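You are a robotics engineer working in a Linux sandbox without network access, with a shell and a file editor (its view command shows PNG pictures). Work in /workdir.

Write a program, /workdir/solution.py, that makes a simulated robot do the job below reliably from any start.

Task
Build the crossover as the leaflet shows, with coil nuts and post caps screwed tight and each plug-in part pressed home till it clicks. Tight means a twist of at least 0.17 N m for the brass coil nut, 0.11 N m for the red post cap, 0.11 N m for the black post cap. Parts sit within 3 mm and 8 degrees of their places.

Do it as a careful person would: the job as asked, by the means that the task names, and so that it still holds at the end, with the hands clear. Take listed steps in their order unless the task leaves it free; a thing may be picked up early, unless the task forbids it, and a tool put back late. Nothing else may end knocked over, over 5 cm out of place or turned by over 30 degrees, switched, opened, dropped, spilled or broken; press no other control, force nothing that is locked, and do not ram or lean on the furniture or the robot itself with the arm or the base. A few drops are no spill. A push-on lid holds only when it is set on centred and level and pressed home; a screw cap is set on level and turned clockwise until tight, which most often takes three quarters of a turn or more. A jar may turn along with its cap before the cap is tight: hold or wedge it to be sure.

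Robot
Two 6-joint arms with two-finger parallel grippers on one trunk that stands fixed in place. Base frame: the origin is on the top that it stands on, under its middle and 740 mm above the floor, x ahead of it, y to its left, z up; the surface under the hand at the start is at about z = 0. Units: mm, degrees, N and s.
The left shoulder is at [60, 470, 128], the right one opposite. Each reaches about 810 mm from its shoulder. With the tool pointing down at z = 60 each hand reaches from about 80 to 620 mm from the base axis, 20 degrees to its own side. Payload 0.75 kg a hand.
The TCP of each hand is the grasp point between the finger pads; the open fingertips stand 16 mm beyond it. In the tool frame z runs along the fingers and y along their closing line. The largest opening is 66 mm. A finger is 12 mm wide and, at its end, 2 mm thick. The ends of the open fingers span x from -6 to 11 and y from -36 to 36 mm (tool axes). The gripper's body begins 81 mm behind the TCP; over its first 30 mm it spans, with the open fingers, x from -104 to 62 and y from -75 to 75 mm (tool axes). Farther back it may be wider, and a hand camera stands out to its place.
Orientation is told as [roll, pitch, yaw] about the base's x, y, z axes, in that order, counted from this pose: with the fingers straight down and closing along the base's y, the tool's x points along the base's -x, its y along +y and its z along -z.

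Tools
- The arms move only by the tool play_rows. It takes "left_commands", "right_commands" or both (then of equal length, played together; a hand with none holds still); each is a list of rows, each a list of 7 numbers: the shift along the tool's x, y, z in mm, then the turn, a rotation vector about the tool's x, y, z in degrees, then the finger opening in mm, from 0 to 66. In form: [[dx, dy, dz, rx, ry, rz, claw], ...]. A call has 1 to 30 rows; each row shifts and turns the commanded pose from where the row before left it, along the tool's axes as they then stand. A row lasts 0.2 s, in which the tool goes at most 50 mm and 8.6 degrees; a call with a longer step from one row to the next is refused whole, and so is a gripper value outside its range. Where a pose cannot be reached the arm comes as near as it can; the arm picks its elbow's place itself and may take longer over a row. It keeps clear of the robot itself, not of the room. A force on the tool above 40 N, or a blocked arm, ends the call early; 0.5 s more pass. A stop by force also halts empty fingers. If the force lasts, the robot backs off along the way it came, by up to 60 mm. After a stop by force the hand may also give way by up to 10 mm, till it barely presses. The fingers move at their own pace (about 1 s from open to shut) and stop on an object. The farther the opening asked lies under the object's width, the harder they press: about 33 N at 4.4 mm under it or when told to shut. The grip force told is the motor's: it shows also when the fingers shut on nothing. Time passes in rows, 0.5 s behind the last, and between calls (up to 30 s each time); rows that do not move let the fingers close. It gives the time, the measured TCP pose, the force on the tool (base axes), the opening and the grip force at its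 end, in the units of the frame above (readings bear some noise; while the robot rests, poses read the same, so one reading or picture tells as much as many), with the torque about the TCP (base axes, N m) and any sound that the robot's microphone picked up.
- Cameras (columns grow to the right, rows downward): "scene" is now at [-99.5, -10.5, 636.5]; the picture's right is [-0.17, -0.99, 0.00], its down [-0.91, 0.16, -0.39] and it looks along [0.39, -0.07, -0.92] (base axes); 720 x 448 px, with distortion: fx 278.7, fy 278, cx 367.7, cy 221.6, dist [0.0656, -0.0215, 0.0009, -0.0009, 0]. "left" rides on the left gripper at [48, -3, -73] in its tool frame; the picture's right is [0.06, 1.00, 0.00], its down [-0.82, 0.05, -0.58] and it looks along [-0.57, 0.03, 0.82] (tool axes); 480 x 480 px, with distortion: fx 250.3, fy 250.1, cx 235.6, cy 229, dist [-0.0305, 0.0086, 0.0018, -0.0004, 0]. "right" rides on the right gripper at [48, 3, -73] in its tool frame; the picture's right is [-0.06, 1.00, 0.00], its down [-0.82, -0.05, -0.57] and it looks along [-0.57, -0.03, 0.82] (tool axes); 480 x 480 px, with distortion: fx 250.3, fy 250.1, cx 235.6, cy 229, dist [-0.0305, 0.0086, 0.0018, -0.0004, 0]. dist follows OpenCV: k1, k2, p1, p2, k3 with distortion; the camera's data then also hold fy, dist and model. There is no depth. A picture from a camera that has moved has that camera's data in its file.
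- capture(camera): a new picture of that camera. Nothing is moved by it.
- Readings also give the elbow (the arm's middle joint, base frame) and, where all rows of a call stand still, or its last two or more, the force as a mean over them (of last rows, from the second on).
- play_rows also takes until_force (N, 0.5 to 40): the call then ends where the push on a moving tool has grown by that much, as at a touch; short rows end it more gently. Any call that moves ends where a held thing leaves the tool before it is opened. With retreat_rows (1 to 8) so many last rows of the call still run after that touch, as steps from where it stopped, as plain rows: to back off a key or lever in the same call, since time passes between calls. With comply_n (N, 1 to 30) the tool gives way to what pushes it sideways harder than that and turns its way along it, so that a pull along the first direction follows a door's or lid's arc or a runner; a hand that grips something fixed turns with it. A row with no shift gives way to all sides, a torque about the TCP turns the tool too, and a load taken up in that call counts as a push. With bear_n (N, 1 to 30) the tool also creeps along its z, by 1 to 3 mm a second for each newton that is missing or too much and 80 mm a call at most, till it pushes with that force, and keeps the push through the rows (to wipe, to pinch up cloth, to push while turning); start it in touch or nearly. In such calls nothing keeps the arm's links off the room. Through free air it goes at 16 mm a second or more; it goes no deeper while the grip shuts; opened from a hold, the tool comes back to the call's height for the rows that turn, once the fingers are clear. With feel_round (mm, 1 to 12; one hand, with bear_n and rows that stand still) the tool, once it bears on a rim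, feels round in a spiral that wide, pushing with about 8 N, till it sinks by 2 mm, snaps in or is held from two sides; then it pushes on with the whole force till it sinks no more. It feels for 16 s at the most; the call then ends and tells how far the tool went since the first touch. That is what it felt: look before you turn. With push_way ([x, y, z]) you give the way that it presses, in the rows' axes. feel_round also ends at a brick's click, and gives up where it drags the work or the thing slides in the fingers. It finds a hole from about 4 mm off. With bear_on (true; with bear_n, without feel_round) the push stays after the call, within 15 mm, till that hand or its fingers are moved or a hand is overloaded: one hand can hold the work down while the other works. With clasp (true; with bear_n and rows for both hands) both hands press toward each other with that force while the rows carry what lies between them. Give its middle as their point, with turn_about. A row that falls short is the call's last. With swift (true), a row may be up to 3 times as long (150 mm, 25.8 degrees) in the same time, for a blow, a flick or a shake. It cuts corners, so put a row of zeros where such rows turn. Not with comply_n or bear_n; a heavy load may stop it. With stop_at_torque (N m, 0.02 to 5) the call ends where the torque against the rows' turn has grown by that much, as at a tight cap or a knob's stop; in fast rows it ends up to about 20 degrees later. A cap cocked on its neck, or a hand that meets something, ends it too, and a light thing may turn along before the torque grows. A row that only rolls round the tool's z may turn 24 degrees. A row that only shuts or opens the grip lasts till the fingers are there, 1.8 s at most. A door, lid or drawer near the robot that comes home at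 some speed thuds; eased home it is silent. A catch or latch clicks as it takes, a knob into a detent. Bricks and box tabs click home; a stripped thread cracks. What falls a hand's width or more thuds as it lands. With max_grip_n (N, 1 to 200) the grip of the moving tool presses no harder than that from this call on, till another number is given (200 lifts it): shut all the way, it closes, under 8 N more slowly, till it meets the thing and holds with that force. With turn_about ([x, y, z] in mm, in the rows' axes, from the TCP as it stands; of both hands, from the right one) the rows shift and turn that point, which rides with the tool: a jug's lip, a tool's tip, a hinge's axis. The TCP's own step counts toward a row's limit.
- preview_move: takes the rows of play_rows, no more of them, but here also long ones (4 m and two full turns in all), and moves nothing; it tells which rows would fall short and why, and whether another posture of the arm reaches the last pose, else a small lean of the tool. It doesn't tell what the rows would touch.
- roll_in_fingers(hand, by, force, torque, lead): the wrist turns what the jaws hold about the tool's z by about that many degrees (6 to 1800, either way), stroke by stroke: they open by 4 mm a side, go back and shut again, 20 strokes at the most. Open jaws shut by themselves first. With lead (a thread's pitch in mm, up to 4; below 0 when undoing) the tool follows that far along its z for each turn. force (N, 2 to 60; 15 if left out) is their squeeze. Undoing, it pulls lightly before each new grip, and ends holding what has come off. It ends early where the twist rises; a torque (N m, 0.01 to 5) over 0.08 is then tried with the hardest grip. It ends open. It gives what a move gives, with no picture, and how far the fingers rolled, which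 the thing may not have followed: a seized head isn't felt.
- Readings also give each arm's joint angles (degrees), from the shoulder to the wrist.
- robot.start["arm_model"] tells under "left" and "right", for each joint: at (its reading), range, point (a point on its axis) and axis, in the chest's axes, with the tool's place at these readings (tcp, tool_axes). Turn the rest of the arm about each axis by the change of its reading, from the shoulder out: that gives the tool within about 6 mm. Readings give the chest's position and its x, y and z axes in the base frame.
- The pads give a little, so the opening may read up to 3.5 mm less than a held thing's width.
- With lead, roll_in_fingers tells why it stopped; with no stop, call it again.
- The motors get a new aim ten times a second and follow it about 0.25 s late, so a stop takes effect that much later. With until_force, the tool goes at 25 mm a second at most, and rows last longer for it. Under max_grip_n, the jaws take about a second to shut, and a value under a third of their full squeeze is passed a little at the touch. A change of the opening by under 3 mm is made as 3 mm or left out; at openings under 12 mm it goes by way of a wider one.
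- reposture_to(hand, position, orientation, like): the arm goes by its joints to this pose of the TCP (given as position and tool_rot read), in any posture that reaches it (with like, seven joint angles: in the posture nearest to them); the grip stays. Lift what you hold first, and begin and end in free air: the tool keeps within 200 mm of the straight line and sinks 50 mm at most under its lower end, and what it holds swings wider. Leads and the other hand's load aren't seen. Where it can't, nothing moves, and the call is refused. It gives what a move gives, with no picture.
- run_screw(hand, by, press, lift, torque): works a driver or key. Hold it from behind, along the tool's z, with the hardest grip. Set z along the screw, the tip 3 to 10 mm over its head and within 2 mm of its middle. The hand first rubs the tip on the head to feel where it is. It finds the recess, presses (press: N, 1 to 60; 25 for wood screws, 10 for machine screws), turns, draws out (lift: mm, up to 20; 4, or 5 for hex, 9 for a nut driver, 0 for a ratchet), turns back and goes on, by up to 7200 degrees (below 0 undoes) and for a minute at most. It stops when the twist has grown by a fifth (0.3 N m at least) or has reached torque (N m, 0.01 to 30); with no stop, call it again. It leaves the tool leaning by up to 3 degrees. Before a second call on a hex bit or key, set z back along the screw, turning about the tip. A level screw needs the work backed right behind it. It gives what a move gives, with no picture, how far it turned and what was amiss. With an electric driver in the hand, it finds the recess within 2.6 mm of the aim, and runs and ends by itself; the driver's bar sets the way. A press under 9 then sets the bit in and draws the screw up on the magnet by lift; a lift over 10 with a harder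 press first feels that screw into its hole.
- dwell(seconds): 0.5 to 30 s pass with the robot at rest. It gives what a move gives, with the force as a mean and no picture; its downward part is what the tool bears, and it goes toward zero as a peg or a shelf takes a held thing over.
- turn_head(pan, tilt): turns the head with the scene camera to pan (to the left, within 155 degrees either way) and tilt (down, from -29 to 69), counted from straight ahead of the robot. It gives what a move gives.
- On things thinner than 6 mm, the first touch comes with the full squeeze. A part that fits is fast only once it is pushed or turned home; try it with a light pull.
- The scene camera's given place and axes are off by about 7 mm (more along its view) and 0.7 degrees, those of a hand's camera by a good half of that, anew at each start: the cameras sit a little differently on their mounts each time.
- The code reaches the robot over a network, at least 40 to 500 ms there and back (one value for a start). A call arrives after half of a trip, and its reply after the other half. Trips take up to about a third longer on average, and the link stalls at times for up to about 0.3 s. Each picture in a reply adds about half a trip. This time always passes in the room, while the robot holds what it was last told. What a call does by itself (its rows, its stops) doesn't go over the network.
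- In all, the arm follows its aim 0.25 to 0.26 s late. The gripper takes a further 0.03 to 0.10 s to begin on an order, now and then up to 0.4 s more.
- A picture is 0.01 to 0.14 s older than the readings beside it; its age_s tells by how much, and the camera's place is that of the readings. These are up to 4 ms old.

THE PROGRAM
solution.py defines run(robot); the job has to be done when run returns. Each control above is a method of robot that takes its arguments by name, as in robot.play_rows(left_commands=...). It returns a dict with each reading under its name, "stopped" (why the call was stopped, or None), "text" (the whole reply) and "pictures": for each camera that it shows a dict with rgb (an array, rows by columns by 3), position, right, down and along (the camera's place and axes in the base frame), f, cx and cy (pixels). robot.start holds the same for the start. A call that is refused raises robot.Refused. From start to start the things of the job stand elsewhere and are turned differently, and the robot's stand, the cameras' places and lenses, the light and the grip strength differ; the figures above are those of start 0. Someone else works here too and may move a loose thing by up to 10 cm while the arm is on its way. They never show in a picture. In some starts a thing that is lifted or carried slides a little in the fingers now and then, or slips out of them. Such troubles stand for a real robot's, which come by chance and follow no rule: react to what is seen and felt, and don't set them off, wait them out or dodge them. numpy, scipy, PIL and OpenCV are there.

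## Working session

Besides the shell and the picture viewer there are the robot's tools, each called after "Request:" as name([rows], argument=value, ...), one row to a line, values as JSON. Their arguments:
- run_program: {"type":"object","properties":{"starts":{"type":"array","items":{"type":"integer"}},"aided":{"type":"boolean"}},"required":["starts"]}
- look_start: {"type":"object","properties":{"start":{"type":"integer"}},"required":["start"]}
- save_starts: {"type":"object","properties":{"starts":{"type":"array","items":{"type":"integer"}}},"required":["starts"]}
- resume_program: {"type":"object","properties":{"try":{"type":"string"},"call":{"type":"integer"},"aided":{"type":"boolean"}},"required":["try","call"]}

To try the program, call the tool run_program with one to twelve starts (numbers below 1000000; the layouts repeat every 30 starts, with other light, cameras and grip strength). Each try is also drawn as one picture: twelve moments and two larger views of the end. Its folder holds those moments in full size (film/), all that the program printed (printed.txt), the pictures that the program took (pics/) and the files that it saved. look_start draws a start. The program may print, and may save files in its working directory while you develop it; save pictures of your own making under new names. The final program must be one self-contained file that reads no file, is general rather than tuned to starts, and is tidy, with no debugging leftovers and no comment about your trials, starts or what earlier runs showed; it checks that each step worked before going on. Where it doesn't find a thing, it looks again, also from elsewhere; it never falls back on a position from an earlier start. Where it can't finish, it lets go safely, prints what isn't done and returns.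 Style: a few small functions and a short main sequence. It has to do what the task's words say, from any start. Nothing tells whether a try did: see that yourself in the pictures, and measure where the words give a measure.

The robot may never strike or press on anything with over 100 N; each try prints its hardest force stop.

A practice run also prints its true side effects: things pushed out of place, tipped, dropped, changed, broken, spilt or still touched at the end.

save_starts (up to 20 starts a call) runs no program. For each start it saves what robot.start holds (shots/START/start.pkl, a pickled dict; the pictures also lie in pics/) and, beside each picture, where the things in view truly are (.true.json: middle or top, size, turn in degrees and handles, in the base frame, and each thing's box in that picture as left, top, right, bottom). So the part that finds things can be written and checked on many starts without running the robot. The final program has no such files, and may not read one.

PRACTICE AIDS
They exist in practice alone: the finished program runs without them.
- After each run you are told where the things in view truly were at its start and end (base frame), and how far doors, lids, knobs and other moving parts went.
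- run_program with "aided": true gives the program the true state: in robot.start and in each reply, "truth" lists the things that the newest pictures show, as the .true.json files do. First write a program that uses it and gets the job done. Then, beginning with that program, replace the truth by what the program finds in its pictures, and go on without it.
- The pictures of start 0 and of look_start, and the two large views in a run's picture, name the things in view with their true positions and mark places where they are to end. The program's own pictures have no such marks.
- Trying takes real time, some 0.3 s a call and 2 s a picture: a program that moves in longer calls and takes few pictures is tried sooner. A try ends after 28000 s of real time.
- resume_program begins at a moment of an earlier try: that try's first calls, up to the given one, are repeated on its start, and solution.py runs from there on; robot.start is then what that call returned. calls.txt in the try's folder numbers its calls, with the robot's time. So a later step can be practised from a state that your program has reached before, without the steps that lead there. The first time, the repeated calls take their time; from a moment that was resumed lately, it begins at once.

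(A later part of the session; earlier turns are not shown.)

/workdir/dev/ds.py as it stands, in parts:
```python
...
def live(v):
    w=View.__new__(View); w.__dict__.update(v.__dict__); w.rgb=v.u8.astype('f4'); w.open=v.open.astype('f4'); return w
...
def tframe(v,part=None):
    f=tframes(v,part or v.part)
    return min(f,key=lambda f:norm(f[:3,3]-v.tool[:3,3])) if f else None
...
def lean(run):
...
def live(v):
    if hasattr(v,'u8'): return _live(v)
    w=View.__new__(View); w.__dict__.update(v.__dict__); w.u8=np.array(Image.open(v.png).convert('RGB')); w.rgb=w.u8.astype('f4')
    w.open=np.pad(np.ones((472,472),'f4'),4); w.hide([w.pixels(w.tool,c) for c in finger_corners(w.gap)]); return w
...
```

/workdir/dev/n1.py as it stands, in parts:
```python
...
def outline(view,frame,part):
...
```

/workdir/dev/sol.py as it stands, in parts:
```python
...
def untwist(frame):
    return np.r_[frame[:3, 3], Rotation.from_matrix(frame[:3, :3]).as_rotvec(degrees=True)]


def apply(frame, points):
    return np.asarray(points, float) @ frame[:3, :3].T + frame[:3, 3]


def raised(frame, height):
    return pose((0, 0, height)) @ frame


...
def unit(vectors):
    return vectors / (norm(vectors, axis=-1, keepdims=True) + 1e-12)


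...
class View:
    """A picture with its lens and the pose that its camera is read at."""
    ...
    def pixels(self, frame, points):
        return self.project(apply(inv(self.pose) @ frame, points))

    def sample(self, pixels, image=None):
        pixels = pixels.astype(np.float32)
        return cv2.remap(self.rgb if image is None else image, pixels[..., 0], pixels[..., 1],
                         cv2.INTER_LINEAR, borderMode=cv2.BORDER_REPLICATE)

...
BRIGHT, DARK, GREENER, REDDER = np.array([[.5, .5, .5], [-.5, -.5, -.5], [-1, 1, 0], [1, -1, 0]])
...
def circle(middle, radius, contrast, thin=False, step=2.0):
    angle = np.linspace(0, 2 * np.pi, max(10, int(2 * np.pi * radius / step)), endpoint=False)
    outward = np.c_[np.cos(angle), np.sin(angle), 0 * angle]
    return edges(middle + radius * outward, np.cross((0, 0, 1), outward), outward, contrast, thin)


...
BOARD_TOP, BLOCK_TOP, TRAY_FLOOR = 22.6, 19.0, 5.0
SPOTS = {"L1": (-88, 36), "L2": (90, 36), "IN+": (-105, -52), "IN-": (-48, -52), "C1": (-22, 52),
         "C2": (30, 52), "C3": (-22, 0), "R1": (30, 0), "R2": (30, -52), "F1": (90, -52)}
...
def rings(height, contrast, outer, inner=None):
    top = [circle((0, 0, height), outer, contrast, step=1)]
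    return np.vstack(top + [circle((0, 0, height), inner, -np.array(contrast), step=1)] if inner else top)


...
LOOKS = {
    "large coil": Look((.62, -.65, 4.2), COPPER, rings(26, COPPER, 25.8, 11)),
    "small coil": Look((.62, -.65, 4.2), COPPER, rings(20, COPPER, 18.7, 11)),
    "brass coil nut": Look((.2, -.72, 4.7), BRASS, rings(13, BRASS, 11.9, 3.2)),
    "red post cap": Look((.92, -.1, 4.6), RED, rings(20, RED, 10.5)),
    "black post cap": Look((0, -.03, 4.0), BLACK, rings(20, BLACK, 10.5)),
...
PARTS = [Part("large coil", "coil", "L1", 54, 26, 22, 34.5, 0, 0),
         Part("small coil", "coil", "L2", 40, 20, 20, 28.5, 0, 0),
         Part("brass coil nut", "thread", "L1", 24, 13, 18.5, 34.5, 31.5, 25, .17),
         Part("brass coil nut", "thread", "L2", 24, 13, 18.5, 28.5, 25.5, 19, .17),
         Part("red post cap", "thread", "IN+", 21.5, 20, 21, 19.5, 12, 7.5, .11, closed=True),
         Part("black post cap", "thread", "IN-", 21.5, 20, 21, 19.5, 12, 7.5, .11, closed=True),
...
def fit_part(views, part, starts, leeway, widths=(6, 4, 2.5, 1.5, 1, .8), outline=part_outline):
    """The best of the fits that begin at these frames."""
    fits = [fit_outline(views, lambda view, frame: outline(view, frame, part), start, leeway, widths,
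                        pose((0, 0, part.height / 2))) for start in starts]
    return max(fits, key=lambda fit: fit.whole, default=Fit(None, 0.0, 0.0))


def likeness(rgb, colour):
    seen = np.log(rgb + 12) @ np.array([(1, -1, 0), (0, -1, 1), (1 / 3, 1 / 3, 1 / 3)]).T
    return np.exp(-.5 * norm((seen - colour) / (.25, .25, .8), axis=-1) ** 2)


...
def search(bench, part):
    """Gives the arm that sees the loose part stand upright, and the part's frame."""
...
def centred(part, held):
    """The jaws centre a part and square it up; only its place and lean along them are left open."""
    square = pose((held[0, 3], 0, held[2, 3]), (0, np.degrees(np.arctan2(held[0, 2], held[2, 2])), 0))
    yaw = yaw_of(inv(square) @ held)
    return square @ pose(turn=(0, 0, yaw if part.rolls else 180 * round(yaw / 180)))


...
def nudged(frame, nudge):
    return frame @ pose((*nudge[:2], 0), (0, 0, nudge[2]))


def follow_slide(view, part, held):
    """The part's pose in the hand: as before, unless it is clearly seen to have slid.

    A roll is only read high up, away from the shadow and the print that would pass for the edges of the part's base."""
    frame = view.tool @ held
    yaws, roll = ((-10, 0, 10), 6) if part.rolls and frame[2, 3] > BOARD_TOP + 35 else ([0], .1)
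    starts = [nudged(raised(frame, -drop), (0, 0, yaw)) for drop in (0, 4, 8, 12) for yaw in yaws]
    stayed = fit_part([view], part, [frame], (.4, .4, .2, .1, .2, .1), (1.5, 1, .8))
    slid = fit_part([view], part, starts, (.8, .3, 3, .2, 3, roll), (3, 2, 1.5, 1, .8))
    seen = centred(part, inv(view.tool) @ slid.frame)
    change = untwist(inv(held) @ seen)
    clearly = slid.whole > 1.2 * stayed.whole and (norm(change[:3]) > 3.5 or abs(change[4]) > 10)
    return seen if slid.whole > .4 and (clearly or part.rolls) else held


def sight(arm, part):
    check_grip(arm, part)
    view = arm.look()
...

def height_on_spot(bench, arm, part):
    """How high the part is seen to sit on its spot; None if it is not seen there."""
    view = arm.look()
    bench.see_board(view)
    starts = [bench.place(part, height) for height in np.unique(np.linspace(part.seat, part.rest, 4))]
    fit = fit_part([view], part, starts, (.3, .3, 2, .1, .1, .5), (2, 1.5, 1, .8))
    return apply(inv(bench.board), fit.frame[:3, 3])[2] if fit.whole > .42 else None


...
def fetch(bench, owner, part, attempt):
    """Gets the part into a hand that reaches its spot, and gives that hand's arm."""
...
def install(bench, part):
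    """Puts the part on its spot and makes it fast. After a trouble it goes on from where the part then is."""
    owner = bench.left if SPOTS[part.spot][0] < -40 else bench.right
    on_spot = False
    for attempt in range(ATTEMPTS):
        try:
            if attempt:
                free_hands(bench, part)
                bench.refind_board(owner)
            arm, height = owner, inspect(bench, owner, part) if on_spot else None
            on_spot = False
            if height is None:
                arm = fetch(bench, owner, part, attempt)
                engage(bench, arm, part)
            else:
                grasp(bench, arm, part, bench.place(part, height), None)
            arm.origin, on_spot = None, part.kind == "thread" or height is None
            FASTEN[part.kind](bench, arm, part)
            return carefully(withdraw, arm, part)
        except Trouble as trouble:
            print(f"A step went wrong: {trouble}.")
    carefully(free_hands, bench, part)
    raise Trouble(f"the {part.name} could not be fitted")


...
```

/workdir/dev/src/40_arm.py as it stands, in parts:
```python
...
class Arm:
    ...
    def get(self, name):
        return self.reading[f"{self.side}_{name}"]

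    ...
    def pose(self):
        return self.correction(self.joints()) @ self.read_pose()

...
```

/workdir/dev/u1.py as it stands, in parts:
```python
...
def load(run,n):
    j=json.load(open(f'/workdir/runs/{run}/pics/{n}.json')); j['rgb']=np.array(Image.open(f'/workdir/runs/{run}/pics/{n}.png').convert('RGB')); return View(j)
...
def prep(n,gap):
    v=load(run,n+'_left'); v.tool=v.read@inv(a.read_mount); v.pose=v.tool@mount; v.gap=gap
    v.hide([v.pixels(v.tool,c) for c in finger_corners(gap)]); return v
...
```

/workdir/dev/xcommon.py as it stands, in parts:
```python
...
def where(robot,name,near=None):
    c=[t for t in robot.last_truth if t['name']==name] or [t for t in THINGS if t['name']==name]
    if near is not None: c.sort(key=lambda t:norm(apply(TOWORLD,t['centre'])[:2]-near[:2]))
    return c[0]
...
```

View /tmp/u1.png

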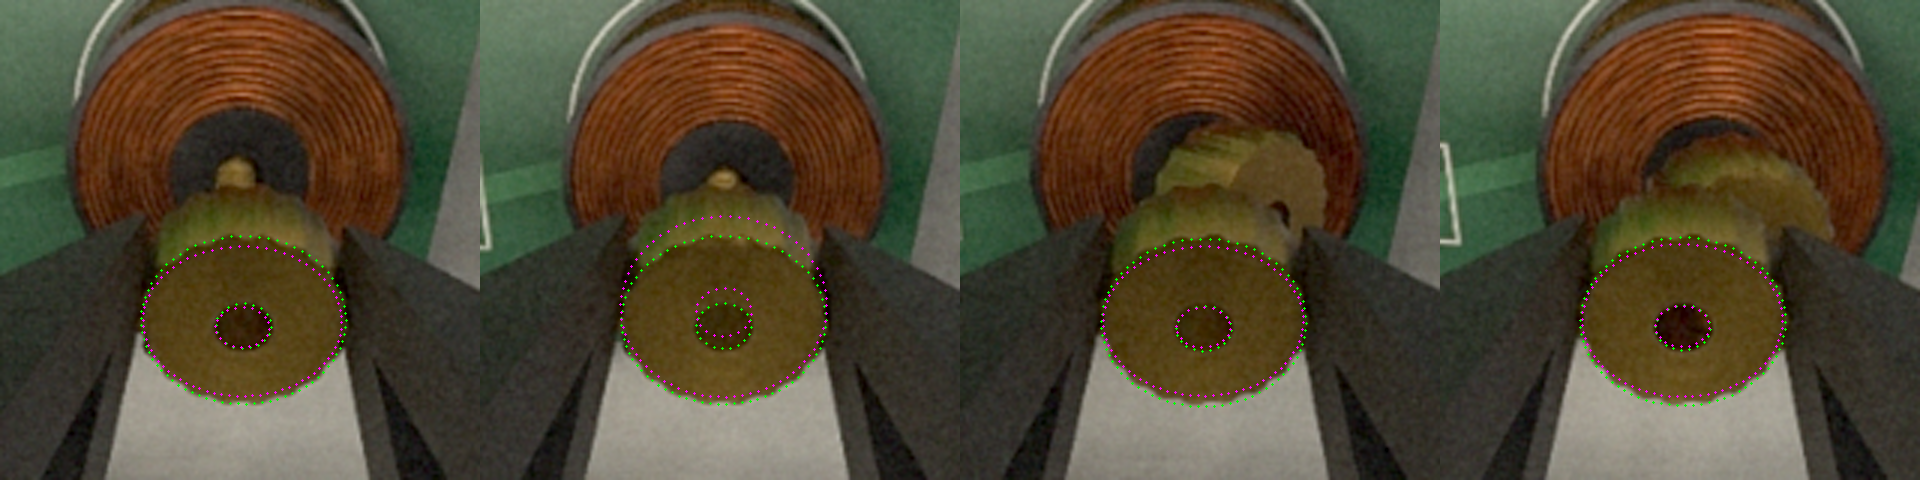

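```bash
cd /workdir/dev; grep -l "sight" *.py | head -20; cat ds.py; sed -n 1,40p q1.py; for r in 038; do grep -h -B1 "slip_in" ../runs/${r}_start*/printed.txt | grep -v '^--' | head -40; done
```

```text
c1.py
final_v8.py
final_v9.py
k10.py
k4.py
k5.py
k9.py
logwrap.py
m7.py
m8.py
n6.py
s2.py
sol.py
t3.py
xcheck.py
from an import *
import sol
from sol import *
np.set_printoptions(precision=2,suppress=True,linewidth=170)
def dataset(run):
    L=load(run); W=[e for e in L if e['kind']=='world']; W=W[0]['toworld'] if W else np.eye(4); out=[]; board=None
    for e in L:
        if e['kind']=='world': board=e['board']
        if e['kind']=='board': board=e['after']
        if e['kind']=='view':
            v=View.__new__(View); v.__dict__.update(e['view']); v.u8=v.rgb; v.side=e['side']; v.tag=e['tag']; v.truth=e['truth']; v.mount=e['mount']; v.n=e.get('n'); v.run=run; v.W=W; v.board=board
            v.open=v.open.astype('u1')
            v.part=[p for p in PARTS if e.get('part') and p.name==e['part'][0] and p.spot==e['part'][2]]; v.part=v.part[0] if v.part else None; out.append(v)
    return out
def live(v):
    w=View.__new__(View); w.__dict__.update(v.__dict__); w.rgb=v.u8.astype('f4'); w.open=v.open.astype('f4'); return w
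def tframes(v,part):
    out=[]
    for t in v.truth or []:
        if t['name']==part.name:
            c=apply(v.W,t['centre']); z=np.mean(t['foot_top_z'])-part.height/2+(6 if part.kind=='plug' else 0)
            out.append(pose((c[0],c[1],z),(0,0,t['yaw']%180 if part.kind=='plug' else 0)))
    return out
def tframe(v,part=None):
    f=tframes(v,part or v.part)
    return min(f,key=lambda f:norm(f[:3,3]-v.tool[:3,3])) if f else None
def crop(v,frame,h,size=200,im=None,scale=1):
    c=np.round(v.pixels(frame,[(0,0,h/2)])[0]*scale).astype(int); im=v.u8 if im is None else im; s=int(size*scale/2)
    im=cv2.copyMakeBorder(im,s,s,s,s,0); c=np.clip(c,0,int(479*scale)); return im[c[1]:c[1]+2*s,c[0]:c[0]+2*s]
RUNS=['025_start3','026_start5','026_start22','026_start19','026_start12','026_start8','026_start4']
def cached(run):
    out=[]
    for d in pickle.load(open(f'/workdir/dev/data_{run}.pkl','rb')):
        v=View.__new__(View); v.__dict__.update(d); v.part=[p for p in PARTS if p.name==v.part[0] and p.spot==v.part[2]][0] if v.part else None; out.append(v)
    return out
def good(v):
    return not ((v.run=='026_start4' and v.n>340) or (v.run=='026_start8' and v.n>79 and v.part.spot in('L2','C1','C3')))
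def lean(run):
    L=load(run); W=[e for e in L if e['kind']=='world']; W=W[0]['toworld'] if W else np.eye(4); out=[]
    for e in L:
        if e['kind']=='view':
            v=View.__new__(View); v.__dict__.update(e['view']); v.side=e['side']; v.tag=e['tag']; v.truth=e['truth']; v.mount=e['mount']; v.n=e['n']; v.run=run; v.W=W; v.board=e['board']; v.held=e['held']
            v.part=[p for p in PARTS if e.get('part') and p.name==e['part'][0] and p.spot==e['part'][2]]; v.part=v.part[0] if v.part else None; out.append(v)
    P=sorted(glob.glob(f'/workdir/runs/{run}/pics/*.png'),key=lambda p:int(p.split('/')[-1].split('_')[0]))[3:]; P=[p for p in P if 'scene' not in p]
    assert len(P)==len(out),(len(P),len(out))
    for v,p in zip(out,P): v.png=p
    return out
_live=live
def live(v):
    if hasattr(v,'u8'): return _live(v)
    w=View.__new__(View); w.__dict__.update(v.__dict__); w.u8=np.array(Image.open(v.png).convert('RGB')); w.rgb=w.u8.astype('f4')
    w.open=np.pad(np.ones((472,472),'f4'),4); w.hide([w.pixels(w.tool,c) for c in finger_corners(w.gap)]); return w
def fits(run): return {e['n']:Fit(*e['fit']) for e in load(run) if e['kind']=='fit'}
from ds import *
for r,a,b,side in [('027_start4',205,219,'left'),('027_start15',416,425,'right')]:
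  for e in load(r):
    if e['kind']=='mark': print(e['tag'],[x['bias'] for x in e['arms']])
    if e['kind']=='play_rows' and a<=e['n']<=b and side+'_commands' in e['args']:
        R=e['reply']; rows=np.array(e['args'][side+'_commands']); print(e['n'],e['stage'],R[side+'_position'],R[side+'_tool_rot'],R[side+'_joint angles'],R[side+'_contact_force'],len(rows),rows[:,:6].sum(0))
V={v.n:v for v in lean('027_start8')}; F=fits('027_start8'); ims=[];lab=[]
for n in (511,515,517,538,564,573,622,682):
    w=live(V[n]); p=w.part; f=F[n].frame; t=tframe(w,p)
    im=draw(w,w.pixels(f,part_outline(w,f,LOOKS[p.name])[:,:3]),scale=3,gamma=.55)
    if n!=538: im=draw(w,w.pixels(t,part_outline(w,t,LOOKS[p.name])[::2,:3]),(0,255,255),im,3)
    ims.append(crop(w,f,p.height/2,150,im,3)); lab.append(n)
tile(ims,'t1.png',4,1,lab)
[55]        press 3 off [0.19 1.32 0.53] F [2.7, -4.1, 1.7]
[55]      slip_in l -> True
[102]        press 3 off [-0.11 -0.64 -1.83] F [4.3, 5.4, 3.2]
[102]      slip_in r -> True
[131]        press 3 off [-0.48  0.19 -0.16] F [1.1, -1.4, 11.1]
[131]      slip_in l -> True
[239]        press 3 off [-0.64 -0.61  1.12] F [-1.7, -2.3, 10.7]
[239]      slip_in r -> True
[341]        press 3 off [-0.11 -0.21 -2.28] F [1.4, 0.4, 6.8]
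[341]      slip_in l -> True
[401]        press 3 off [-0.77  0.37 -1.97] F [0.7, -3.4, 8.3]
[401]      slip_in l -> True
[454]        press 3 off [ 0.43 -0.26  4.65] F [-1.6, -3.6, 10.1]
[456]      slip_in r -> False
[460]        press 3 off [0.39 0.17 4.16] F [-1.5, -3.9, 9.6]
[462]      slip_in r -> False
[468]        press 3 off [ 0.37 -0.55  5.47] F [-3.7, -5.0, 9.6]
[470]      slip_in r -> False
[482]        press 3 off [ 0.38 -0.2   6.46] F [-0.2, -0.7, 16.0]
[484]      slip_in r -> False
[497]        press 3 off [ 0.21 -0.14  1.96] F [-1.7, -3.1, 7.2]
[497]      slip_in r -> True
[527]        press 3 off [-0.37  0.09  2.15] F [-1.8, -1.0, 4.4]
[527]      slip_in r -> True
[559]        press 3 off [0.22 0.17 0.29] F [-1.9, -5.2, 4.7]
[559]      slip_in r -> True
[586]        press 3 off [-0.27  0.38  1.9 ] F [0.1, 0.7, 6.8]
[586]      slip_in r -> True
[614]        press 3 off [-0.03  0.21  1.9 ] F [1.0, 1.8, 8.2]
[614]      slip_in r -> True
[645]        press 3 off [-0.07  0.19  2.02] F [1.6, 2.1, 8.0]
[645]      slip_in r -> True
[47]        press 3 off [ 0.75  0.87 -3.53] F [1.3, -2.9, 0.0]
[47]      slip_in l -> True
[91]        press 3 off [ 0.53 -0.52 -0.76] F [3.0, 4.2, 2.5]
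[91]      slip_in r -> True
[114]        press 3 off [-0.19 -0.03  0.17] F [1.0, -1.0, 13.8]
[114]      slip_in l -> True
[212]        press 3 off [-0.42 -0.37  1.78] F [-0.6, -1.5, 12.7]
[212]      slip_in r -> True
```

```bash
cd /workdir/dev; cat > u2.py <<'E'
from ds import *
import re, collections
out=[]; offs=collections.defaultdict(list)
for f in sorted(glob.glob('/workdir/runs/0[23]*/log.pkl')):
    run=f.split('/')[3]
    if int(run[:3])<27 or int(run[:3]) in (34,): continue
    try: V=lean(run)
    except Exception as e: print(run,'skip',repr(e)[:50]); continue
    for v in V:
        if v.part and v.tag.endswith('sight') and v.held is not None and v.gap>4:
            t=tframe(v)
            if t is None or norm(t[:3,3]-v.tool[:3,3])>45: continue
            tr=min([x for x in v.truth if x['name']==v.part.name],key=lambda x:norm(apply(v.W,x['centre'])-v.tool[:3,3]))
            d=dict(v.__dict__); d['part']=tuple(v.part); d['true']=t; d['tilt']=tr.get('tilt'); d['truth']=None; out.append(d)
    if int(run[:3])>=31:
        L=open(f'/workdir/runs/{run}/printed.txt').read().split('\n'); cur=None
        for a,b in zip(L,L[1:]):
            m=re.search(r'grasp [lr] (.*?)/(\S+)',a)
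            if m: cur=m.group(1)
            m=re.search(r'press 3 off \[(.*?)\] F \[(.*?)\]',a)
            if m and 'slip_in' in b and 'True' in b: offs[cur].append((float(m.group(1).split()[2]),float(m.group(2).split(',')[2])))
pickle.dump(out,open('u2.pkl','wb'))
print(collections.Counter(d['part'][0] for d in out))
for k,x in offs.items(): x=np.array(x); print(k,len(x),np.percentile(x[:,0],[0,5,25,50,75,100]),np.percentile(x[:,1],[0,5,25,50,75,100]))
E
time python3 u2.py
```

```text
Counter({'brass coil nut': 223, 'blue plug-in capacitor': 157, 'small coil': 140, 'yellow capacitor': 97, 'large coil': 94, 'red post cap': 93, 'black post cap': 90, 'white resistor': 86, 'red capacitor': 85, 'orange fuse': 79, 'green resistor': 78})
large coil 31 [-4.84 -4.39 -3.54 -2.43 -1.1   2.04] [-1.1  -1.   -0.35  0.2   0.4   1.7 ]
small coil 31 [-5.85 -4.57 -3.77 -2.49 -1.42  0.6 ] [-0.2   0.3   1.45  1.9   2.3   3.2 ]
brass coil nut 59 [-4.33 -3.42 -0.12  1.12  1.66  2.5 ] [ 0.7   1.47  9.45 11.9  13.2  16.7 ]
red post cap 34 [-2.72 -2.44 -1.95 -1.44 -1.13  0.92] [-0.8   1.67  5.9   8.7  11.93 15.2 ]
black post cap 31 [-2.71 -2.67 -2.07 -1.76 -1.25 -0.22] [ 1.4  1.9  4.6  7.8 11.2 14.9]
blue plug-in capacitor 31 [-1.04 -0.86  0.19  1.09  2.85  3.96] [ 3.3   4.2   5.75  7.2   9.7  13.1 ]
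red capacitor 31 [-0.94 -0.68 -0.14  0.62  1.67  3.11] [ 3.8   4.2   5.7   6.5   7.45 18.3 ]
yellow capacitor 29 [-1.08 -0.83  0.09  0.55  1.35  2.89] [ 4.7   5.12  6.1   6.5   8.2  14.1 ]
white resistor 31 [-0.27 -0.06  0.46  0.99  1.88  3.76] [4.9 5.4 6.  6.8 7.6 8.7]
green resistor 28 [-0.88 -0.5   0.07  1.4   1.91  3.35] [4.3  4.87 6.57 6.9  8.   9.8 ]
orange fuse 31 [-0.53 -0.48 -0.14  0.65  1.9   3.34] [ 4.   5.5  6.5  7.1  8.  10.4]
real	0m2.942s
user	0m2.848s
sys	0m0.124s
```

```bash
cd /workdir/dev; cat > u3.py <<'E'
from ds import *
import sys, collections
from multiprocessing import Pool
D=pickle.load(open('u2.pkl','rb'))
def mk(d):
    v=View.__new__(View); v.__dict__.update(d); v.part=[p for p in PARTS if p.name==d['part'][0] and p.spot==d['part'][2]][0]; return live(v)
def one(i):
    v=mk(D[i]); part=v.part; frame=v.tool@v.held
    yaws, roll = ((-10, 0, 10), 6) if part.rolls and frame[2, 3] > BOARD_TOP + 35 else ([0], .1)
    stayed = fit_part([v], part, [frame], (.4, .4, .2, .1, .2, .1), (1.5, 1, .8))
    fits=[fit_part([v], part, [nudged(raised(frame, -drop), (0, 0, yaw)) for yaw in yaws], (.8, .3, 3, .2, 3, roll), (3, 2, 1.5, 1, .8)) for drop in (0,4,8,12)]
    new=follow_slide(v,part,v.held)
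    return dict(i=i,name=part.name,stayed=stayed.whole,slide=frame[2,3]-v.true[2,3],fits=[(f.whole,f.frame[2,3]-v.true[2,3]) for f in fits],err=(v.tool@new)[2,3]-v.true[2,3],tilt=v.tilt,run=v.run,png=v.png)
if __name__=='__main__':
    R=Pool(2).map(one,range(len(D)),20); pickle.dump(R,open('u3.pkl','wb'))
    for name in LOOKS:
        X=[r for r in R if r['name']==name]; S=[r for r in X if abs(r['slide'])<3]
        false=[max([w for w,e in r['fits'] if abs(e)>4],default=0) for r in S]
        print(name,len(X),'stayed',np.percentile([r['stayed'] for r in S],[0,5,25,50]),'false',np.percentile(false,[50,95,100]),'slid',len(X)-len(S),'bad',sum(abs(r['err'])>3 for r in X))
    for r in R:
        if abs(r['slide'])>=3 or abs(r['err'])>3: print(r['name'],r['png'][14:],'slide %.1f err %.1f stayed %.2f'%(r['slide'],r['err'],r['stayed']),np.round(r['fits'],2).tolist(),r['tilt'])
E
time OMP_NUM_THREADS=1 OPENBLAS_NUM_THREADS=1 python3 u3.py
```

```text
large coil 94 stayed [0.13 0.53 0.7  0.7 ] false [0.46 0.53 0.55] slid 2 bad 0
small coil 140 stayed [0.37 0.71 0.73 0.74] false [0.48 0.55 0.57] slid 3 bad 0
brass coil nut 223 stayed [0.17 0.29 0.37 0.41] false [0.3  0.41 0.5 ] slid 1 bad 2
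red post cap 93 stayed [0.37 0.42 0.46 0.48] false [0.38 0.5  0.58] slid 1 bad 2
black post cap 90 stayed [0.37 0.39 0.44 0.47] false [0.41 0.51 0.53] slid 2 bad 1
blue plug-in capacitor 157 stayed [0.14 0.33 0.54 0.57] false [0.27 0.34 0.37] slid 2 bad 0
red capacitor 85 stayed [0.42 0.48 0.51 0.53] false [0.39 0.52 0.57] slid 1 bad 0
yellow capacitor 97 stayed [0.39 0.42 0.5  0.54] false [0.43 0.51 0.59] slid 2 bad 2
white resistor 86 stayed [0.5  0.58 0.64 0.66] false [0.   0.   0.54] slid 0 bad 0
green resistor 78 stayed [0.42 0.47 0.51 0.57] false [0.   0.48 0.5 ] slid 2 bad 1
orange fuse 79 stayed [0.51 0.55 0.6  0.64] false [0.39 0.5  0.53] slid 0 bad 0
yellow capacitor 027_start8/pics/572_right.png slide -10.6 err -10.6 stayed 0.49 [[0.48, -7.61], [0.51, -13.66], [0.58, -18.39], [0.37, -19.37]] 3
yellow capacitor 027_start8/pics/577_right.png slide -13.0 err -13.0 stayed 0.53 [[0.53, -13.05], [0.6, -18.86], [0.61, -19.12], [0.61, -19.31]] 1
blue plug-in capacitor 028_start45/pics/609_right.png slide 10.4 err -0.8 stayed 0.16 [[0.26, 9.16], [0.3, 8.73], [0.62, -0.82], [0.44, 2.72]] 2
blue plug-in capacitor 028_start45/pics/824_right.png slide 3.9 err -0.5 stayed 0.25 [[0.6, -0.47], [0.6, -0.49], [0.43, 2.48], [0.3, -2.51]] 2
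small coil 030_start64/pics/093_left.png slide -4.7 err -0.3 stayed 0.49 [[0.74, -0.33], [0.55, -5.92], [0.32, -7.82], [0.44, -9.09]] 2
brass coil nut 031_start87/pics/144_left.png slide -1.0 err -17.2 stayed 0.39 [[0.47, 0.5], [0.46, 0.16], [0.33, -4.9], [0.5, -17.2]] 0
large coil 031_start89/pics/054_left.png slide 4.5 err -0.5 stayed 0.31 [[0.75, -0.46], [0.75, -0.46], [0.75, -0.49], [0.54, -5.65]] 1
small coil 031_start89/pics/122_left.png slide -5.1 err -0.7 stayed 0.52 [[0.72, -0.67], [0.56, -6.99], [0.55, -7.53], [0.4, -14.84]] 2
black post cap 032_start103/pics/157_right.png slide 12.7 err 9.3 stayed 0.26 [[0.43, 9.27], [0.42, 9.2], [0.41, 9.24], [0.25, 3.83]] 10
brass coil nut 033_start130/pics/453_right.png slide -1.0 err -14.4 stayed 0.36 [[0.4, -0.46], [0.39, -0.59], [0.34, -6.23], [0.44, -14.37]] 179
black post cap 033_start134/pics/188_right.png slide 4.2 err -1.4 stayed 0.28 [[0.55, -1.14], [0.55, -1.37], [0.48, 3.52], [0.35, -8.53]] 3
large coil 035_start130/pics/254_right.png slide 4.2 err -0.4 stayed 0.23 [[0.53, -0.41], [0.52, -0.58], [0.45, 0.2], [0.33, -6.48]] 7
red post cap 035_start145/pics/447_left.png slide -1.1 err -7.0 stayed 0.37 [[0.36, -1.79], [0.46, -6.2], [0.58, -6.95], [0.56, -7.2]] 89
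red post cap 035_start145/pics/449_left.png slide -7.8 err -7.8 stayed 0.48 [[0.46, -6.37], [0.46, -8.16], [0.31, -14.2], [0.33, -20.08]] 94
brass coil nut 037_start134/pics/301_left.png slide 3.4 err -2.4 stayed 0.23 [[0.49, -2.37], [0.48, 0.61], [0.47, 0.42], [0.43, -0.4]] 1
green resistor 037_start150/pics/625_right.png slide 4.9 err 0.4 stayed 0.40 [[0.67, 0.4], [0.67, 0.36], [0.67, 0.33], [0.55, -1.03]] 7
green resistor 037_start152/pics/588_right.png slide 3.5 err 3.5 stayed 0.59 [[0.66, -0.13], [0.64, -0.33], [0.65, -0.31], [0.65, -0.62]] 5
small coil 037_start170/pics/091_left.png slide -4.5 err -0.5 stayed 0.52 [[0.73, -0.49], [0.6, 0.14], [0.5, -6.54], [0.31, -12.01]] 1
red capacitor 038_start157/pics/512_right.png slide 4.8 err -0.6 stayed 0.38 [[0.59, -0.61], [0.59, -0.63], [0.59, -0.65], [0.59, -0.67]] 6
real	1m15.227s
user	2m23.949s
sys	0m0.539s
```

```bash
cd /workdir/dev; cat > u4.py <<'E'
from u3 import *
import sol
def edge_candidates(view, frame, outline, span):
    at = view.pixels(frame, outline[:, :3])
    along = unit(view.pixels(frame, outline[:, :3] + .1 * outline[:, 3:6]) - at)
    normal = along[:, ::-1] * (1, -1)
    normal *= np.sign(((view.pixels(frame, outline[:, :3] + .1 * outline[:, 6:9]) - at) * normal).sum(1))[:, None]
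    steps = np.arange(-span - 3, span + 3.1, .5)
    grid = at[:, None] + steps[:, None] * normal[:, None]
    profile = sum(view.sample(grid + k * along[:, None]) for k in (-1, 0, 1)) / 3
    level = cv2.blur(profile, (13, 1))[:, 6:-6] + 15
    d=(profile[:, 4:-8] - profile[:, 8:-4]) / level
    score = np.maximum((d * outline[:, None, 9:12]).sum(2),0) if outline[:,9:12].any() else .5*norm(d,axis=2)
    before, here, after = score[:, :-2], score[:, 1:-1], score[:, 2:]
    offset = steps[7:-7] + np.clip(.25 * (before - after) / np.minimum(before - 2 * here + after, -1e-6), -.25, .25)
    return at, normal, offset, np.where((here > before) & (here >= after), here ** 2 / (here ** 2 + .01), 0)
sol.edge_candidates=edge_candidates
def plain(view,frame,part):
    o=LOOKS[part.name].rings.copy(); o[:,9:12]=0; return o
def blotch(v,frame,part):
    pts=np.vstack([circle((0,0,part.height),r,DARK,step=1)[:,:3] for r in (4.5,6,7.5,9)]); px=v.pixels(frame,pts)
    return np.log(v.sample(px[None],cv2.GaussianBlur(v.rgb,(0,0),1))[0]+12).std(0).sum()
def one(i):
    v=mk(D[i]); part=v.part; frame=v.tool@v.held; r=dict(i=i,name=part.name,slide=frame[2,3]-v.true[2,3],tilt=v.tilt,png=v.png)
    for k,o in (('col',part_outline),('any',plain)):
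        F=[fit_part([v], part, [frame], (.4, .4, .2, .1, .2, .1), (1.5, 1, .8),o)]+[fit_part([v], part, [raised(frame, -drop)], (.8, .3, 3, .2, 3, .1), (3, 2, 1.5, 1, .8),o) for drop in (0,4,8,12)]
        r[k]=np.array([(f.whole,f.frame[2,3]-v.true[2,3],blotch(v,f.frame,part)) for f in F])
    return r
if __name__=='__main__':
    R=Pool(2).map(one,[i for i,d in enumerate(D) if d['part'][1]=='thread' and not 20<(d['tilt'] or 0)<160],20); pickle.dump(R,open('u4.pkl','wb'))
    for name in ('brass coil nut','red post cap','black post cap'):
        S=[r for r in R if r['name']==name and abs(r['slide'])<3]
        for k in ('col','any'):
            rat=[max([w/r[k][0,0] for w,e,b in r[k][1:] if abs(e-r['slide'])>3.5],default=0) for r in S]
            bl=[min([b/r[k][0,2] for w,e,b in r[k][1:] if abs(e-r['slide'])>3.5],default=9) for r in S]
            print(name,k,len(S),'stayed',np.percentile([r[k][0,0] for r in S],[0,5,50]),'false/stayed',np.percentile(rat,[50,95,99,100]),'blotch stayed',np.percentile([r[k][0,2] for r in S],[50,95,100]),'ratio',np.percentile(bl,[0,1,5,50]))
    for r in R:
        if abs(r['slide'])>=3: print(r['name'],r['png'][14:],r['slide'],'\n',np.round(r['col'],2).tolist(),'\n',np.round(r['any'],2).tolist())
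E
time OMP_NUM_THREADS=1 OPENBLAS_NUM_THREADS=1 python3 u4.py
```

```text
brass coil nut col 222 stayed [0.17 0.29 0.41] false/stayed [0.75 1.13 2.09 2.45] blotch stayed [0.29 0.41 0.93] ratio [0.43 1.09 1.4  2.29]
brass coil nut any 222 stayed [0.36 0.59 0.65] false/stayed [0.8  1.01 1.16 1.84] blotch stayed [0.28 0.41 0.8 ] ratio [0.46 0.95 1.77 2.59]
red post cap col 91 stayed [0.39 0.43 0.48] false/stayed [0.8  1.04 1.15 1.21] blotch stayed [0.36 0.47 0.54] ratio [1.1  1.1  1.21 1.56]
red post cap any 91 stayed [0.43 0.46 0.55] false/stayed [0.91 1.09 1.11 1.12] blotch stayed [0.35 0.48 0.54] ratio [1.1  1.15 1.19 1.66]
black post cap col 88 stayed [0.37 0.39 0.47] false/stayed [0.87 1.21 1.24 1.26] blotch stayed [0.32 0.38 0.39] ratio [1.18 1.22 1.28 1.71]
black post cap any 88 stayed [0.43 0.45 0.54] false/stayed [0.91 1.11 1.12 1.15] blotch stayed [0.3  0.38 0.39] ratio [1.17 1.24 1.32 1.86]
black post cap 032_start103/pics/157_right.png 12.736150284005987 
 [[0.26, 12.76, 0.94], [0.43, 9.27, 0.48], [0.42, 9.2, 0.48], [0.41, 9.24, 0.48], [0.25, 3.83, 0.56]] 
 [[0.32, 12.56, 0.67], [0.41, 10.06, 0.48], [0.41, 9.74, 0.48], [0.38, 11.79, 0.49], [0.33, 1.06, 0.58]]
black post cap 033_start134/pics/188_right.png 4.157954515892683 
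 [[0.28, 4.13, 0.93], [0.55, -1.14, 0.2], [0.55, -1.37, 0.2], [0.48, 3.52, 0.5], [0.35, -8.53, 0.6]] 
 [[0.4, 4.12, 0.9], [0.62, -0.91, 0.21], [0.62, -1.12, 0.21], [0.48, 3.61, 0.5], [0.44, -5.98, 0.63]]
brass coil nut 037_start134/pics/301_left.png 3.417960493794567 
 [[0.23, 3.41, 0.68], [0.49, -2.37, 0.29], [0.48, 0.61, 0.31], [0.47, 0.42, 0.34], [0.43, -0.4, 0.39]] 
 [[0.38, 3.45, 0.61], [0.71, -1.75, 0.29], [0.71, -1.93, 0.29], [0.72, -2.07, 0.29], [0.53, -8.31, 0.48]]
real	0m14.582s
user	0m27.915s
sys	0m0.180s
```

```bash
cd /workdir/dev; cat > u5.py <<'E'
from ds import *
from multiprocessing import Pool
import random
def mottle(view, part, frame):
    top = np.vstack([circle((0, 0, part.height), radius, DARK)[:, :3] for radius in (4.5, 6, 7.5, 9)])
    return np.log(view.sample(view.pixels(frame, top)[None], cv2.blur(view.rgb, (3, 3)))[0] + 12).std(0).sum()
def job(run):
    random.seed(1); out=[]
    try: V=lean(run)
    except Exception: return []
    for v in V:
        if v.board is None or v.part is None: continue
        for part in PARTS[2:6]:
            pl=lambda h: v.board@pose((*SPOTS[part.spot],h),(0,0,90))
            mine=v.part==part and 'height_on_spot' in v.tag
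            if not mine:
                i=PARTS.index(v.part)
                if not (i<PARTS.index(part) and (i>=2 or (i==1 and part.spot=='L1'))): continue
                if norm(pl(part.seat)[:3,3]-v.pose[:3,3])>175 or random.random()>.5: continue
                px=v.pixels(pl(part.seat+part.height),[(0,0,0)])[0]
                if not (20<px[0]<460 and 20<px[1]<220): continue
            elif 'inspect' not in v.tag and random.random()>.25: continue
            w=live(v); starts=[pl(h) for h in np.unique(np.linspace(part.seat,part.rest,4))]
            f=fit_part([w],part,starts,(.3,.3,2,.1,.1,.5),(2,1.5,1,.8))
            there=any(t['name']==part.name and norm(apply(v.W,t['centre'])[:2]-pl(0)[:2,3])<4 for t in v.truth or [])
            out.append((part.name,there,mine,f.whole,mottle(w,part,f.frame),v.png[14:],v.tag))
    return out
if __name__=='__main__':
    runs=[f.split('/')[3] for f in sorted(glob.glob('/workdir/runs/03[135678]*/log.pkl'))]
    R=sum(Pool(2).map(job,runs,1),[]); pickle.dump(R,open('u5.pkl','wb'))
    for name in ('brass coil nut','red post cap','black post cap'):
        for there in (True,False):
            X=np.array([r[3:5] for r in R if r[0]==name and r[1]==there and (r[2] or not there)])
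            print(name,there,len(X),'whole',np.percentile(X[:,0],[0,1,5,50,95,99,100]),'mottle',np.percentile(X[:,1],[0,1,5,50,95,99,100]))
    for r in R:
        if 'inspect' in r[6] or (r[1] and r[2] and r[3]<.46) or (not r[1] and r[3]>.4): print(r)
E
time OMP_NUM_THREADS=1 OPENBLAS_NUM_THREADS=1 python3 u5.py; cat ../runs/053_start434/printed.txt
```

```text
brass coil nut True 150 whole [0.5  0.52 0.55 0.64 0.73 0.8  0.82] mottle [0.22 0.24 0.28 0.51 0.79 0.86 0.88]
brass coil nut False 15 whole [0.03 0.03 0.03 0.09 0.27 0.29 0.29] mottle [0.49 0.5  0.5  0.63 1.12 1.12 1.13]
red post cap True 17 whole [0.57 0.58 0.59 0.64 0.68 0.7  0.7 ] mottle [0.2  0.2  0.21 0.32 0.53 0.55 0.56]
red post cap False 49 whole [0.   0.02 0.06 0.12 0.28 0.31 0.33] mottle [0.47 0.47 0.54 0.88 1.05 1.06 1.06]
black post cap True 8 whole [0.55 0.56 0.56 0.61 0.67 0.67 0.68] mottle [0.25 0.25 0.26 0.42 0.48 0.49 0.49]
black post cap False 146 whole [0.07 0.07 0.13 0.25 0.52 0.77 0.77] mottle [0.4  0.41 0.43 1.02 1.76 1.88 1.95]
('black post cap', False, True, np.float64(0.3944539155671824), np.float32(1.2919483), '031_start70/pics/425_left.png', 'inspect/height_on_spot')
('black post cap', False, False, np.float64(0.7450942713536616), np.float32(1.1085448), '031_start74/pics/249_left.png', 'set_down/carry/sight')
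('black post cap', False, False, np.float64(0.4427298597396318), np.float32(1.0217155), '031_start85/pics/234_left.png', 'set_down/carry/sight')
('black post cap', False, False, np.float64(0.5077988882530708), np.float32(1.0340691), '031_start85/pics/372_left.png', 'screw_home/regrip/height_on_spot')
('black post cap', False, False, np.float64(0.49731446863932405), np.float32(0.97419757), '031_start85/pics/385_left.png', 'screw_home/regrip/height_on_spot')
('black post cap', False, False, np.float64(0.4967661756597952), np.float32(1.1931497), '031_start87/pics/233_left.png', 'set_down/carry/sight')
('black post cap', False, False, np.float64(0.40249594910373415), np.float32(0.5786799), '031_start87/pics/349_left.png', 'engage/carry/sight')
('black post cap', False, False, np.float64(0.4294927282337355), np.float32(1.1772208), '036_start130/pics/117_left.png', 'pick/grasp/close_in/refit')
('black post cap', False, False, np.float64(0.4161781591308078), np.float32(1.4260552), '036_start130/pics/120_left.png', 'pick/grasp/close_in/refit')
('brass coil nut', True, True, np.float64(0.7964006511500377), np.float32(0.3375169), '036_start130/pics/266_left.png', 'inspect/height_on_spot')
('brass coil nut', True, True, np.float64(0.7961802403710169), np.float32(0.27886885), '036_start130/pics/397_left.png', 'inspect/height_on_spot')
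('brass coil nut', True, True, np.float64(0.7968824396184643), np.float32(0.2570968), '036_start130/pics/513_left.png', 'inspect/height_on_spot')
('brass coil nut', True, True, np.float64(0.8248123685757074), np.float32(0.41026926), '036_start130/pics/629_left.png', 'inspect/height_on_spot')
('black post cap', False, False, np.float64(0.46211966379796476), np.float32(1.059605), '036_start145/pics/295_right.png', 'carry/sight')
('black post cap', False, False, np.float64(0.4307051544028137), np.float32(1.155278), '037_start130/pics/119_left.png', 'pick/grasp/close_in/refit')
('brass coil nut', False, True, np.float64(0.22854314359172817), np.float32(1.1252699), '037_start130/pics/253_left.png', 'inspect/height_on_spot')
('black post cap', False, False, np.float64(0.5226570077806746), np.float32(1.1788448), '037_start134/pics/166_left.png', 'pick/grasp/close_in/refit')
('black post cap', False, False, np.float64(0.47353810350867315), np.float32(1.2380792), '037_start134/pics/168_left.png', 'pick/grasp/close_in/refit')
('black post cap', False, False, np.float64(0.773409137871545), np.float32(1.2283685), '037_start134/pics/196_right.png', 'pick/grasp/close_in/refit')
('black post cap', False, False, np.float64(0.5306520012683843), np.float32(1.2111378), '037_start134/pics/301_left.png', 'screw_home/carry/sight')
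('brass coil nut', False, True, np.float64(0.2943775229682773), np.float32(1.1149747), '037_start134/pics/325_right.png', 'inspect/height_on_spot')
('black post cap', False, False, np.float64(0.7700178158520266), np.float32(1.2501868), '037_start134/pics/415_right.png', 'pick/grasp/close_in/refit')
('black post cap', False, False, np.float64(0.7749521009204888), np.float32(1.1589797), '037_start170/pics/267_right.png', 'pick/grasp/close_in/refit')
('black post cap', False, False, np.float64(0.5126627744947262), np.float32(1.2623255), '038_start151/pics/391_left.png', 'screw_home/regrip/height_on_spot')
('black post cap', False, False, np.float64(0.46785089630514454), np.float32(1.1965163), '038_start153/pics/219_left.png', 'carry/sight')
('black post cap', False, False, np.float64(0.6456481022228241), np.float32(1.2728086), '038_start153/pics/235_right.png', 'pick/grasp/close_in/refit')
('black post cap', False, False, np.float64(0.5093111830153144), np.float32(1.1689589), '038_start153/pics/354_left.png', 'screw_home/regrip/height_on_spot')
('black post cap', False, False, np.float64(0.42970320393922606), np.float32(1.1963356), '038_start154/pics/240_left.png', 'carry/sight')
('black post cap', False, False, np.float64(0.6059713380011733), np.float32(1.0852481), '038_start154/pics/262_right.png', 'pick/grasp/close_in/refit')
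('black post cap', False, False, np.float64(0.524203301381985), np.float32(1.1491348), '038_start172/pics/238_left.png', 'carry/sight')
A step went wrong: stopped in row 8 (left hand): the held thing left the tool; the commanded pose is now the measured one.
A step went wrong: the brass coil nut is no longer where it was.
A step went wrong: the brass coil nut on L2 does not get tight.
The crossover is built.
real	0m7.901s
user	0m13.185s
sys	0m0.400s
```

```bash
cd /workdir/dev; python3 - <<'E'
import re
p='src/35_parts.py'; s=open(p).read()
s=s.replace('''def likeness(rgb, colour):''','''def mottle(view, part, frame):
    """How much the colour varies where the flat top of a nut or cap would lie."""
    top = np.vstack([circle((0, 0, part.height), radius, DARK)[:, :3] for radius in (4.5, 6, 7.5, 9)])
    return np.log(view.sample(view.pixels(frame, top)[None], cv2.blur(view.rgb, (3, 3)))[0] + 12).std(0).sum()


def likeness(rgb, colour):''')
open(p,'w').write(s)
p='src/60_handling.py'; s=open(p).read()
old=s[s.index('    starts = [nudged(raised(frame, -drop)'):s.index('    return seen if slid.whole')]
new='''    starts = [nudged(raised(frame, -drop), (0, 0, yaw)) for drop in (0, 4, 8, 12) for yaw in yaws]
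    if part.kind == "thread":
        starts = [min(starts, key=lambda start: mottle(view, part, start))]
    stayed = fit_part([view], part, [frame], (.4, .4, .2, .1, .2, .1), (1.5, 1, .8))
    slid = fit_part([view], part, starts, (.8, .3, 3, .2, 3, roll), (3, 2, 1.5, 1, .8))
    seen = centred(part, inv(view.tool) @ slid.frame)
    change = untwist(inv(held) @ seen)
    better = (mottle(view, part, slid.frame) < .75 * mottle(view, part, stayed.frame) if part.kind == "thread"
              else slid.whole > 1.2 * stayed.whole)
    clearly = better and (norm(change[:3]) > 3.5 or abs(change[4]) > 10)
'''
s=s.replace(old,new)
s=s.replace('''    return apply(inv(bench.board), fit.frame[:3, 3])[2] if fit.whole > .42 else None''','''    there = fit.whole > .42 and not (part.closed and mottle(view, part, fit.frame) > .85)
    return apply(inv(bench.board), fit.frame[:3, 3])[2] if there else None''')
open(p,'w').write(s)
p='src/70_main.py'; s=open(p).read()
s=s.replace('''                arm = fetch(bench, owner, part, attempt)
''','''                arm = fetch(bench, owner, part, attempt)
                on_spot = part.kind == "thread"
''')
open(p,'w').write(s)
E
cat src/*.py > sol.py; cp final_v9.py old9.py
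cat > u6.py <<'E'
from u3 import *
import old9
def one(i):
    v=mk(D[i]); part=v.part; r=dict(name=part.name,png=v.png[14:],slide=(v.tool@v.held)[2,3]-v.true[2,3])
    for k,f in (('old',old9.follow_slide),('new',follow_slide)):
        r[k]=[(v.tool@f(v,part,inv(v.tool)@raised(v.tool@v.held,up)))[2,3]-v.true[2,3] for up in (0,6,9)]
    return r
if __name__=='__main__':
    R=Pool(2).map(one,[i for i,d in enumerate(D) if d['part'][1]=='thread' and not 20<(d['tilt'] or 0)<160],20)
    for name in ('brass coil nut','red post cap','black post cap'):
        for k in ('old','new'):
            X=np.array([r[k] for r in R if r['name']==name]); print(name,k,len(X),'wrong low',(X<-3.5).sum(0),'missed',(X>3.5).sum(0))
    for r in R:
        if abs(r['slide'])>3 or abs(r['new'][0])>3: print(r['png'],np.round([r['slide'],r['old'][0],r['new'][0]],1))
E
export OMP_NUM_THREADS=1 OPENBLAS_NUM_THREADS=1; time python3 u6.py
sed -i "s/elif 'inspect' not in v.tag and random.random()>.25: continue/elif not part.closed: continue/; s/03\[135678\]/0[23][135678]/" u5.py; python3 u5.py | head -6
cat >> u1.py <<'E'
print('---')
for n in ('152','154','239','241'):
    v=prep(n,23.8); print(n,untwist(follow_slide(v,part,held)),[round(float(mottle(v,part,raised(v.tool@held,-d))),2) for d in (0,4,8,12,14)])
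E
python3 u1.py | tail -4
```

```text
brass coil nut old 223 wrong low [2 0 0] missed [ 0  5 10]
brass coil nut new 223 wrong low [0 0 0] missed [ 0 29 30]
red post cap old 91 wrong low [0 0 0] missed [0 1 0]
red post cap new 91 wrong low [0 0 0] missed [0 1 0]
black post cap old 90 wrong low [0 0 0] missed [1 1 1]
black post cap new 90 wrong low [0 0 0] missed [1 7 1]
032_start103/pics/157_right.png [12.7  9.3  9.2]
033_start134/pics/188_right.png [ 4.2 -1.4 -1.4]
037_start134/pics/301_left.png [ 3.4 -2.4  3.4]
152 [  -0.53    0.     18.68   -0.   -179.98   -0.  ] [0.3, 0.42, 0.67, 0.76, 0.72]
154 [  -0.53    0.     18.68   -0.   -179.98   -0.  ] [0.33, 0.4, 0.57, 0.71, 0.7]
239 [  -0.53    0.     18.68   -0.   -179.98   -0.  ] [0.32, 0.37, 0.55, 0.68, 0.65]
241 [  -0.53    0.     18.68   -0.   -179.98   -0.  ] [0.31, 0.53, 0.82, 0.89, 0.81]
real	0m28.671s
user	0m54.645s
sys	0m0.888s
Traceback (most recent call last):
  File "/workdir/dev/u5.py", line 34, in <module>
    print(name,there,len(X),'whole',np.percentile(X[:,0],[0,1,5,50,95,99,100]),'mottle',np.percentile(X[:,1],[0,1,5,50,95,99,100]))
                                                  ~^^^^^
IndexError: too many indices for array: array is 1-dimensional, but 2 were indexed
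```

```bash
cd /workdir/dev; python3 - <<'E'
p='src/60_handling.py'; s=open(p).read()
s=s.replace("else slid.whole > 1.2 * stayed.whole)","else slid.whole > max(.4, 1.2 * stayed.whole))")
s=s.replace("return seen if slid.whole > .4 and (clearly or part.rolls) else held","return seen if clearly or part.rolls and slid.whole > .4 else held")
open(p,'w').write(s)
E
cat src/*.py > sol.py
export OMP_NUM_THREADS=1 OPENBLAS_NUM_THREADS=1; python3 u6.py
sed -i "s/for name in ('brass coil nut','red post cap','black post cap')/for name in ('red post cap','black post cap')/" u5.py; python3 u5.py | head -4; python3 - <<'E'
import pickle
R=pickle.load(open('u5.pkl','rb'))
print(sorted(round(float(r[4]),2) for r in R if 'cap' in r[0] and not r[1] and r[3]>.42)[:12])
print(sorted((round(float(r[4]),2),r[5]) for r in R if 'cap' in r[0] and r[1] and r[2])[-6:])
E
```

```text
brass coil nut old 223 wrong low [2 0 0] missed [ 0  5 10]
brass coil nut new 223 wrong low [0 0 0] missed [0 3 2]
red post cap old 91 wrong low [0 0 0] missed [0 1 0]
red post cap new 91 wrong low [0 0 0] missed [0 1 0]
black post cap old 90 wrong low [0 0 0] missed [1 1 1]
black post cap new 90 wrong low [0 0 0] missed [1 7 1]
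032_start103/pics/157_right.png [12.7  9.3  9.2]
033_start134/pics/188_right.png [ 4.2 -1.4 -1.4]
037_start134/pics/301_left.png [ 3.4 -2.4  3.4]
red post cap True 117 whole [0.55 0.57 0.59 0.64 0.72 0.74 0.81] mottle [0.15 0.16 0.18 0.37 0.52 0.53 0.56]
red post cap False 74 whole [0.   0.03 0.05 0.1  0.2  0.28 0.28] mottle [0.47 0.48 0.73 0.9  1.06 1.21 1.26]
black post cap True 122 whole [0.5  0.52 0.53 0.58 0.66 0.7  0.72] mottle [0.17 0.22 0.25 0.42 0.58 0.62 0.64]
black post cap False 167 whole [0.05 0.07 0.14 0.24 0.55 0.77 0.79] mottle [0.4  0.41 0.44 0.99 1.76 1.96 2.07]
[0.89, 0.97, 1.06, 1.07, 1.09, 1.1, 1.11, 1.12, 1.13, 1.13, 1.15, 1.15]
[(0.59, '038_start172/pics/435_left.png'), (0.59, '038_start172/pics/447_left.png'), (0.6, '031_start89/pics/495_left.png'), (0.6, '038_start172/pics/441_left.png'), (0.63, '031_start89/pics/483_left.png'), (0.64, '031_start89/pics/489_left.png')]
```

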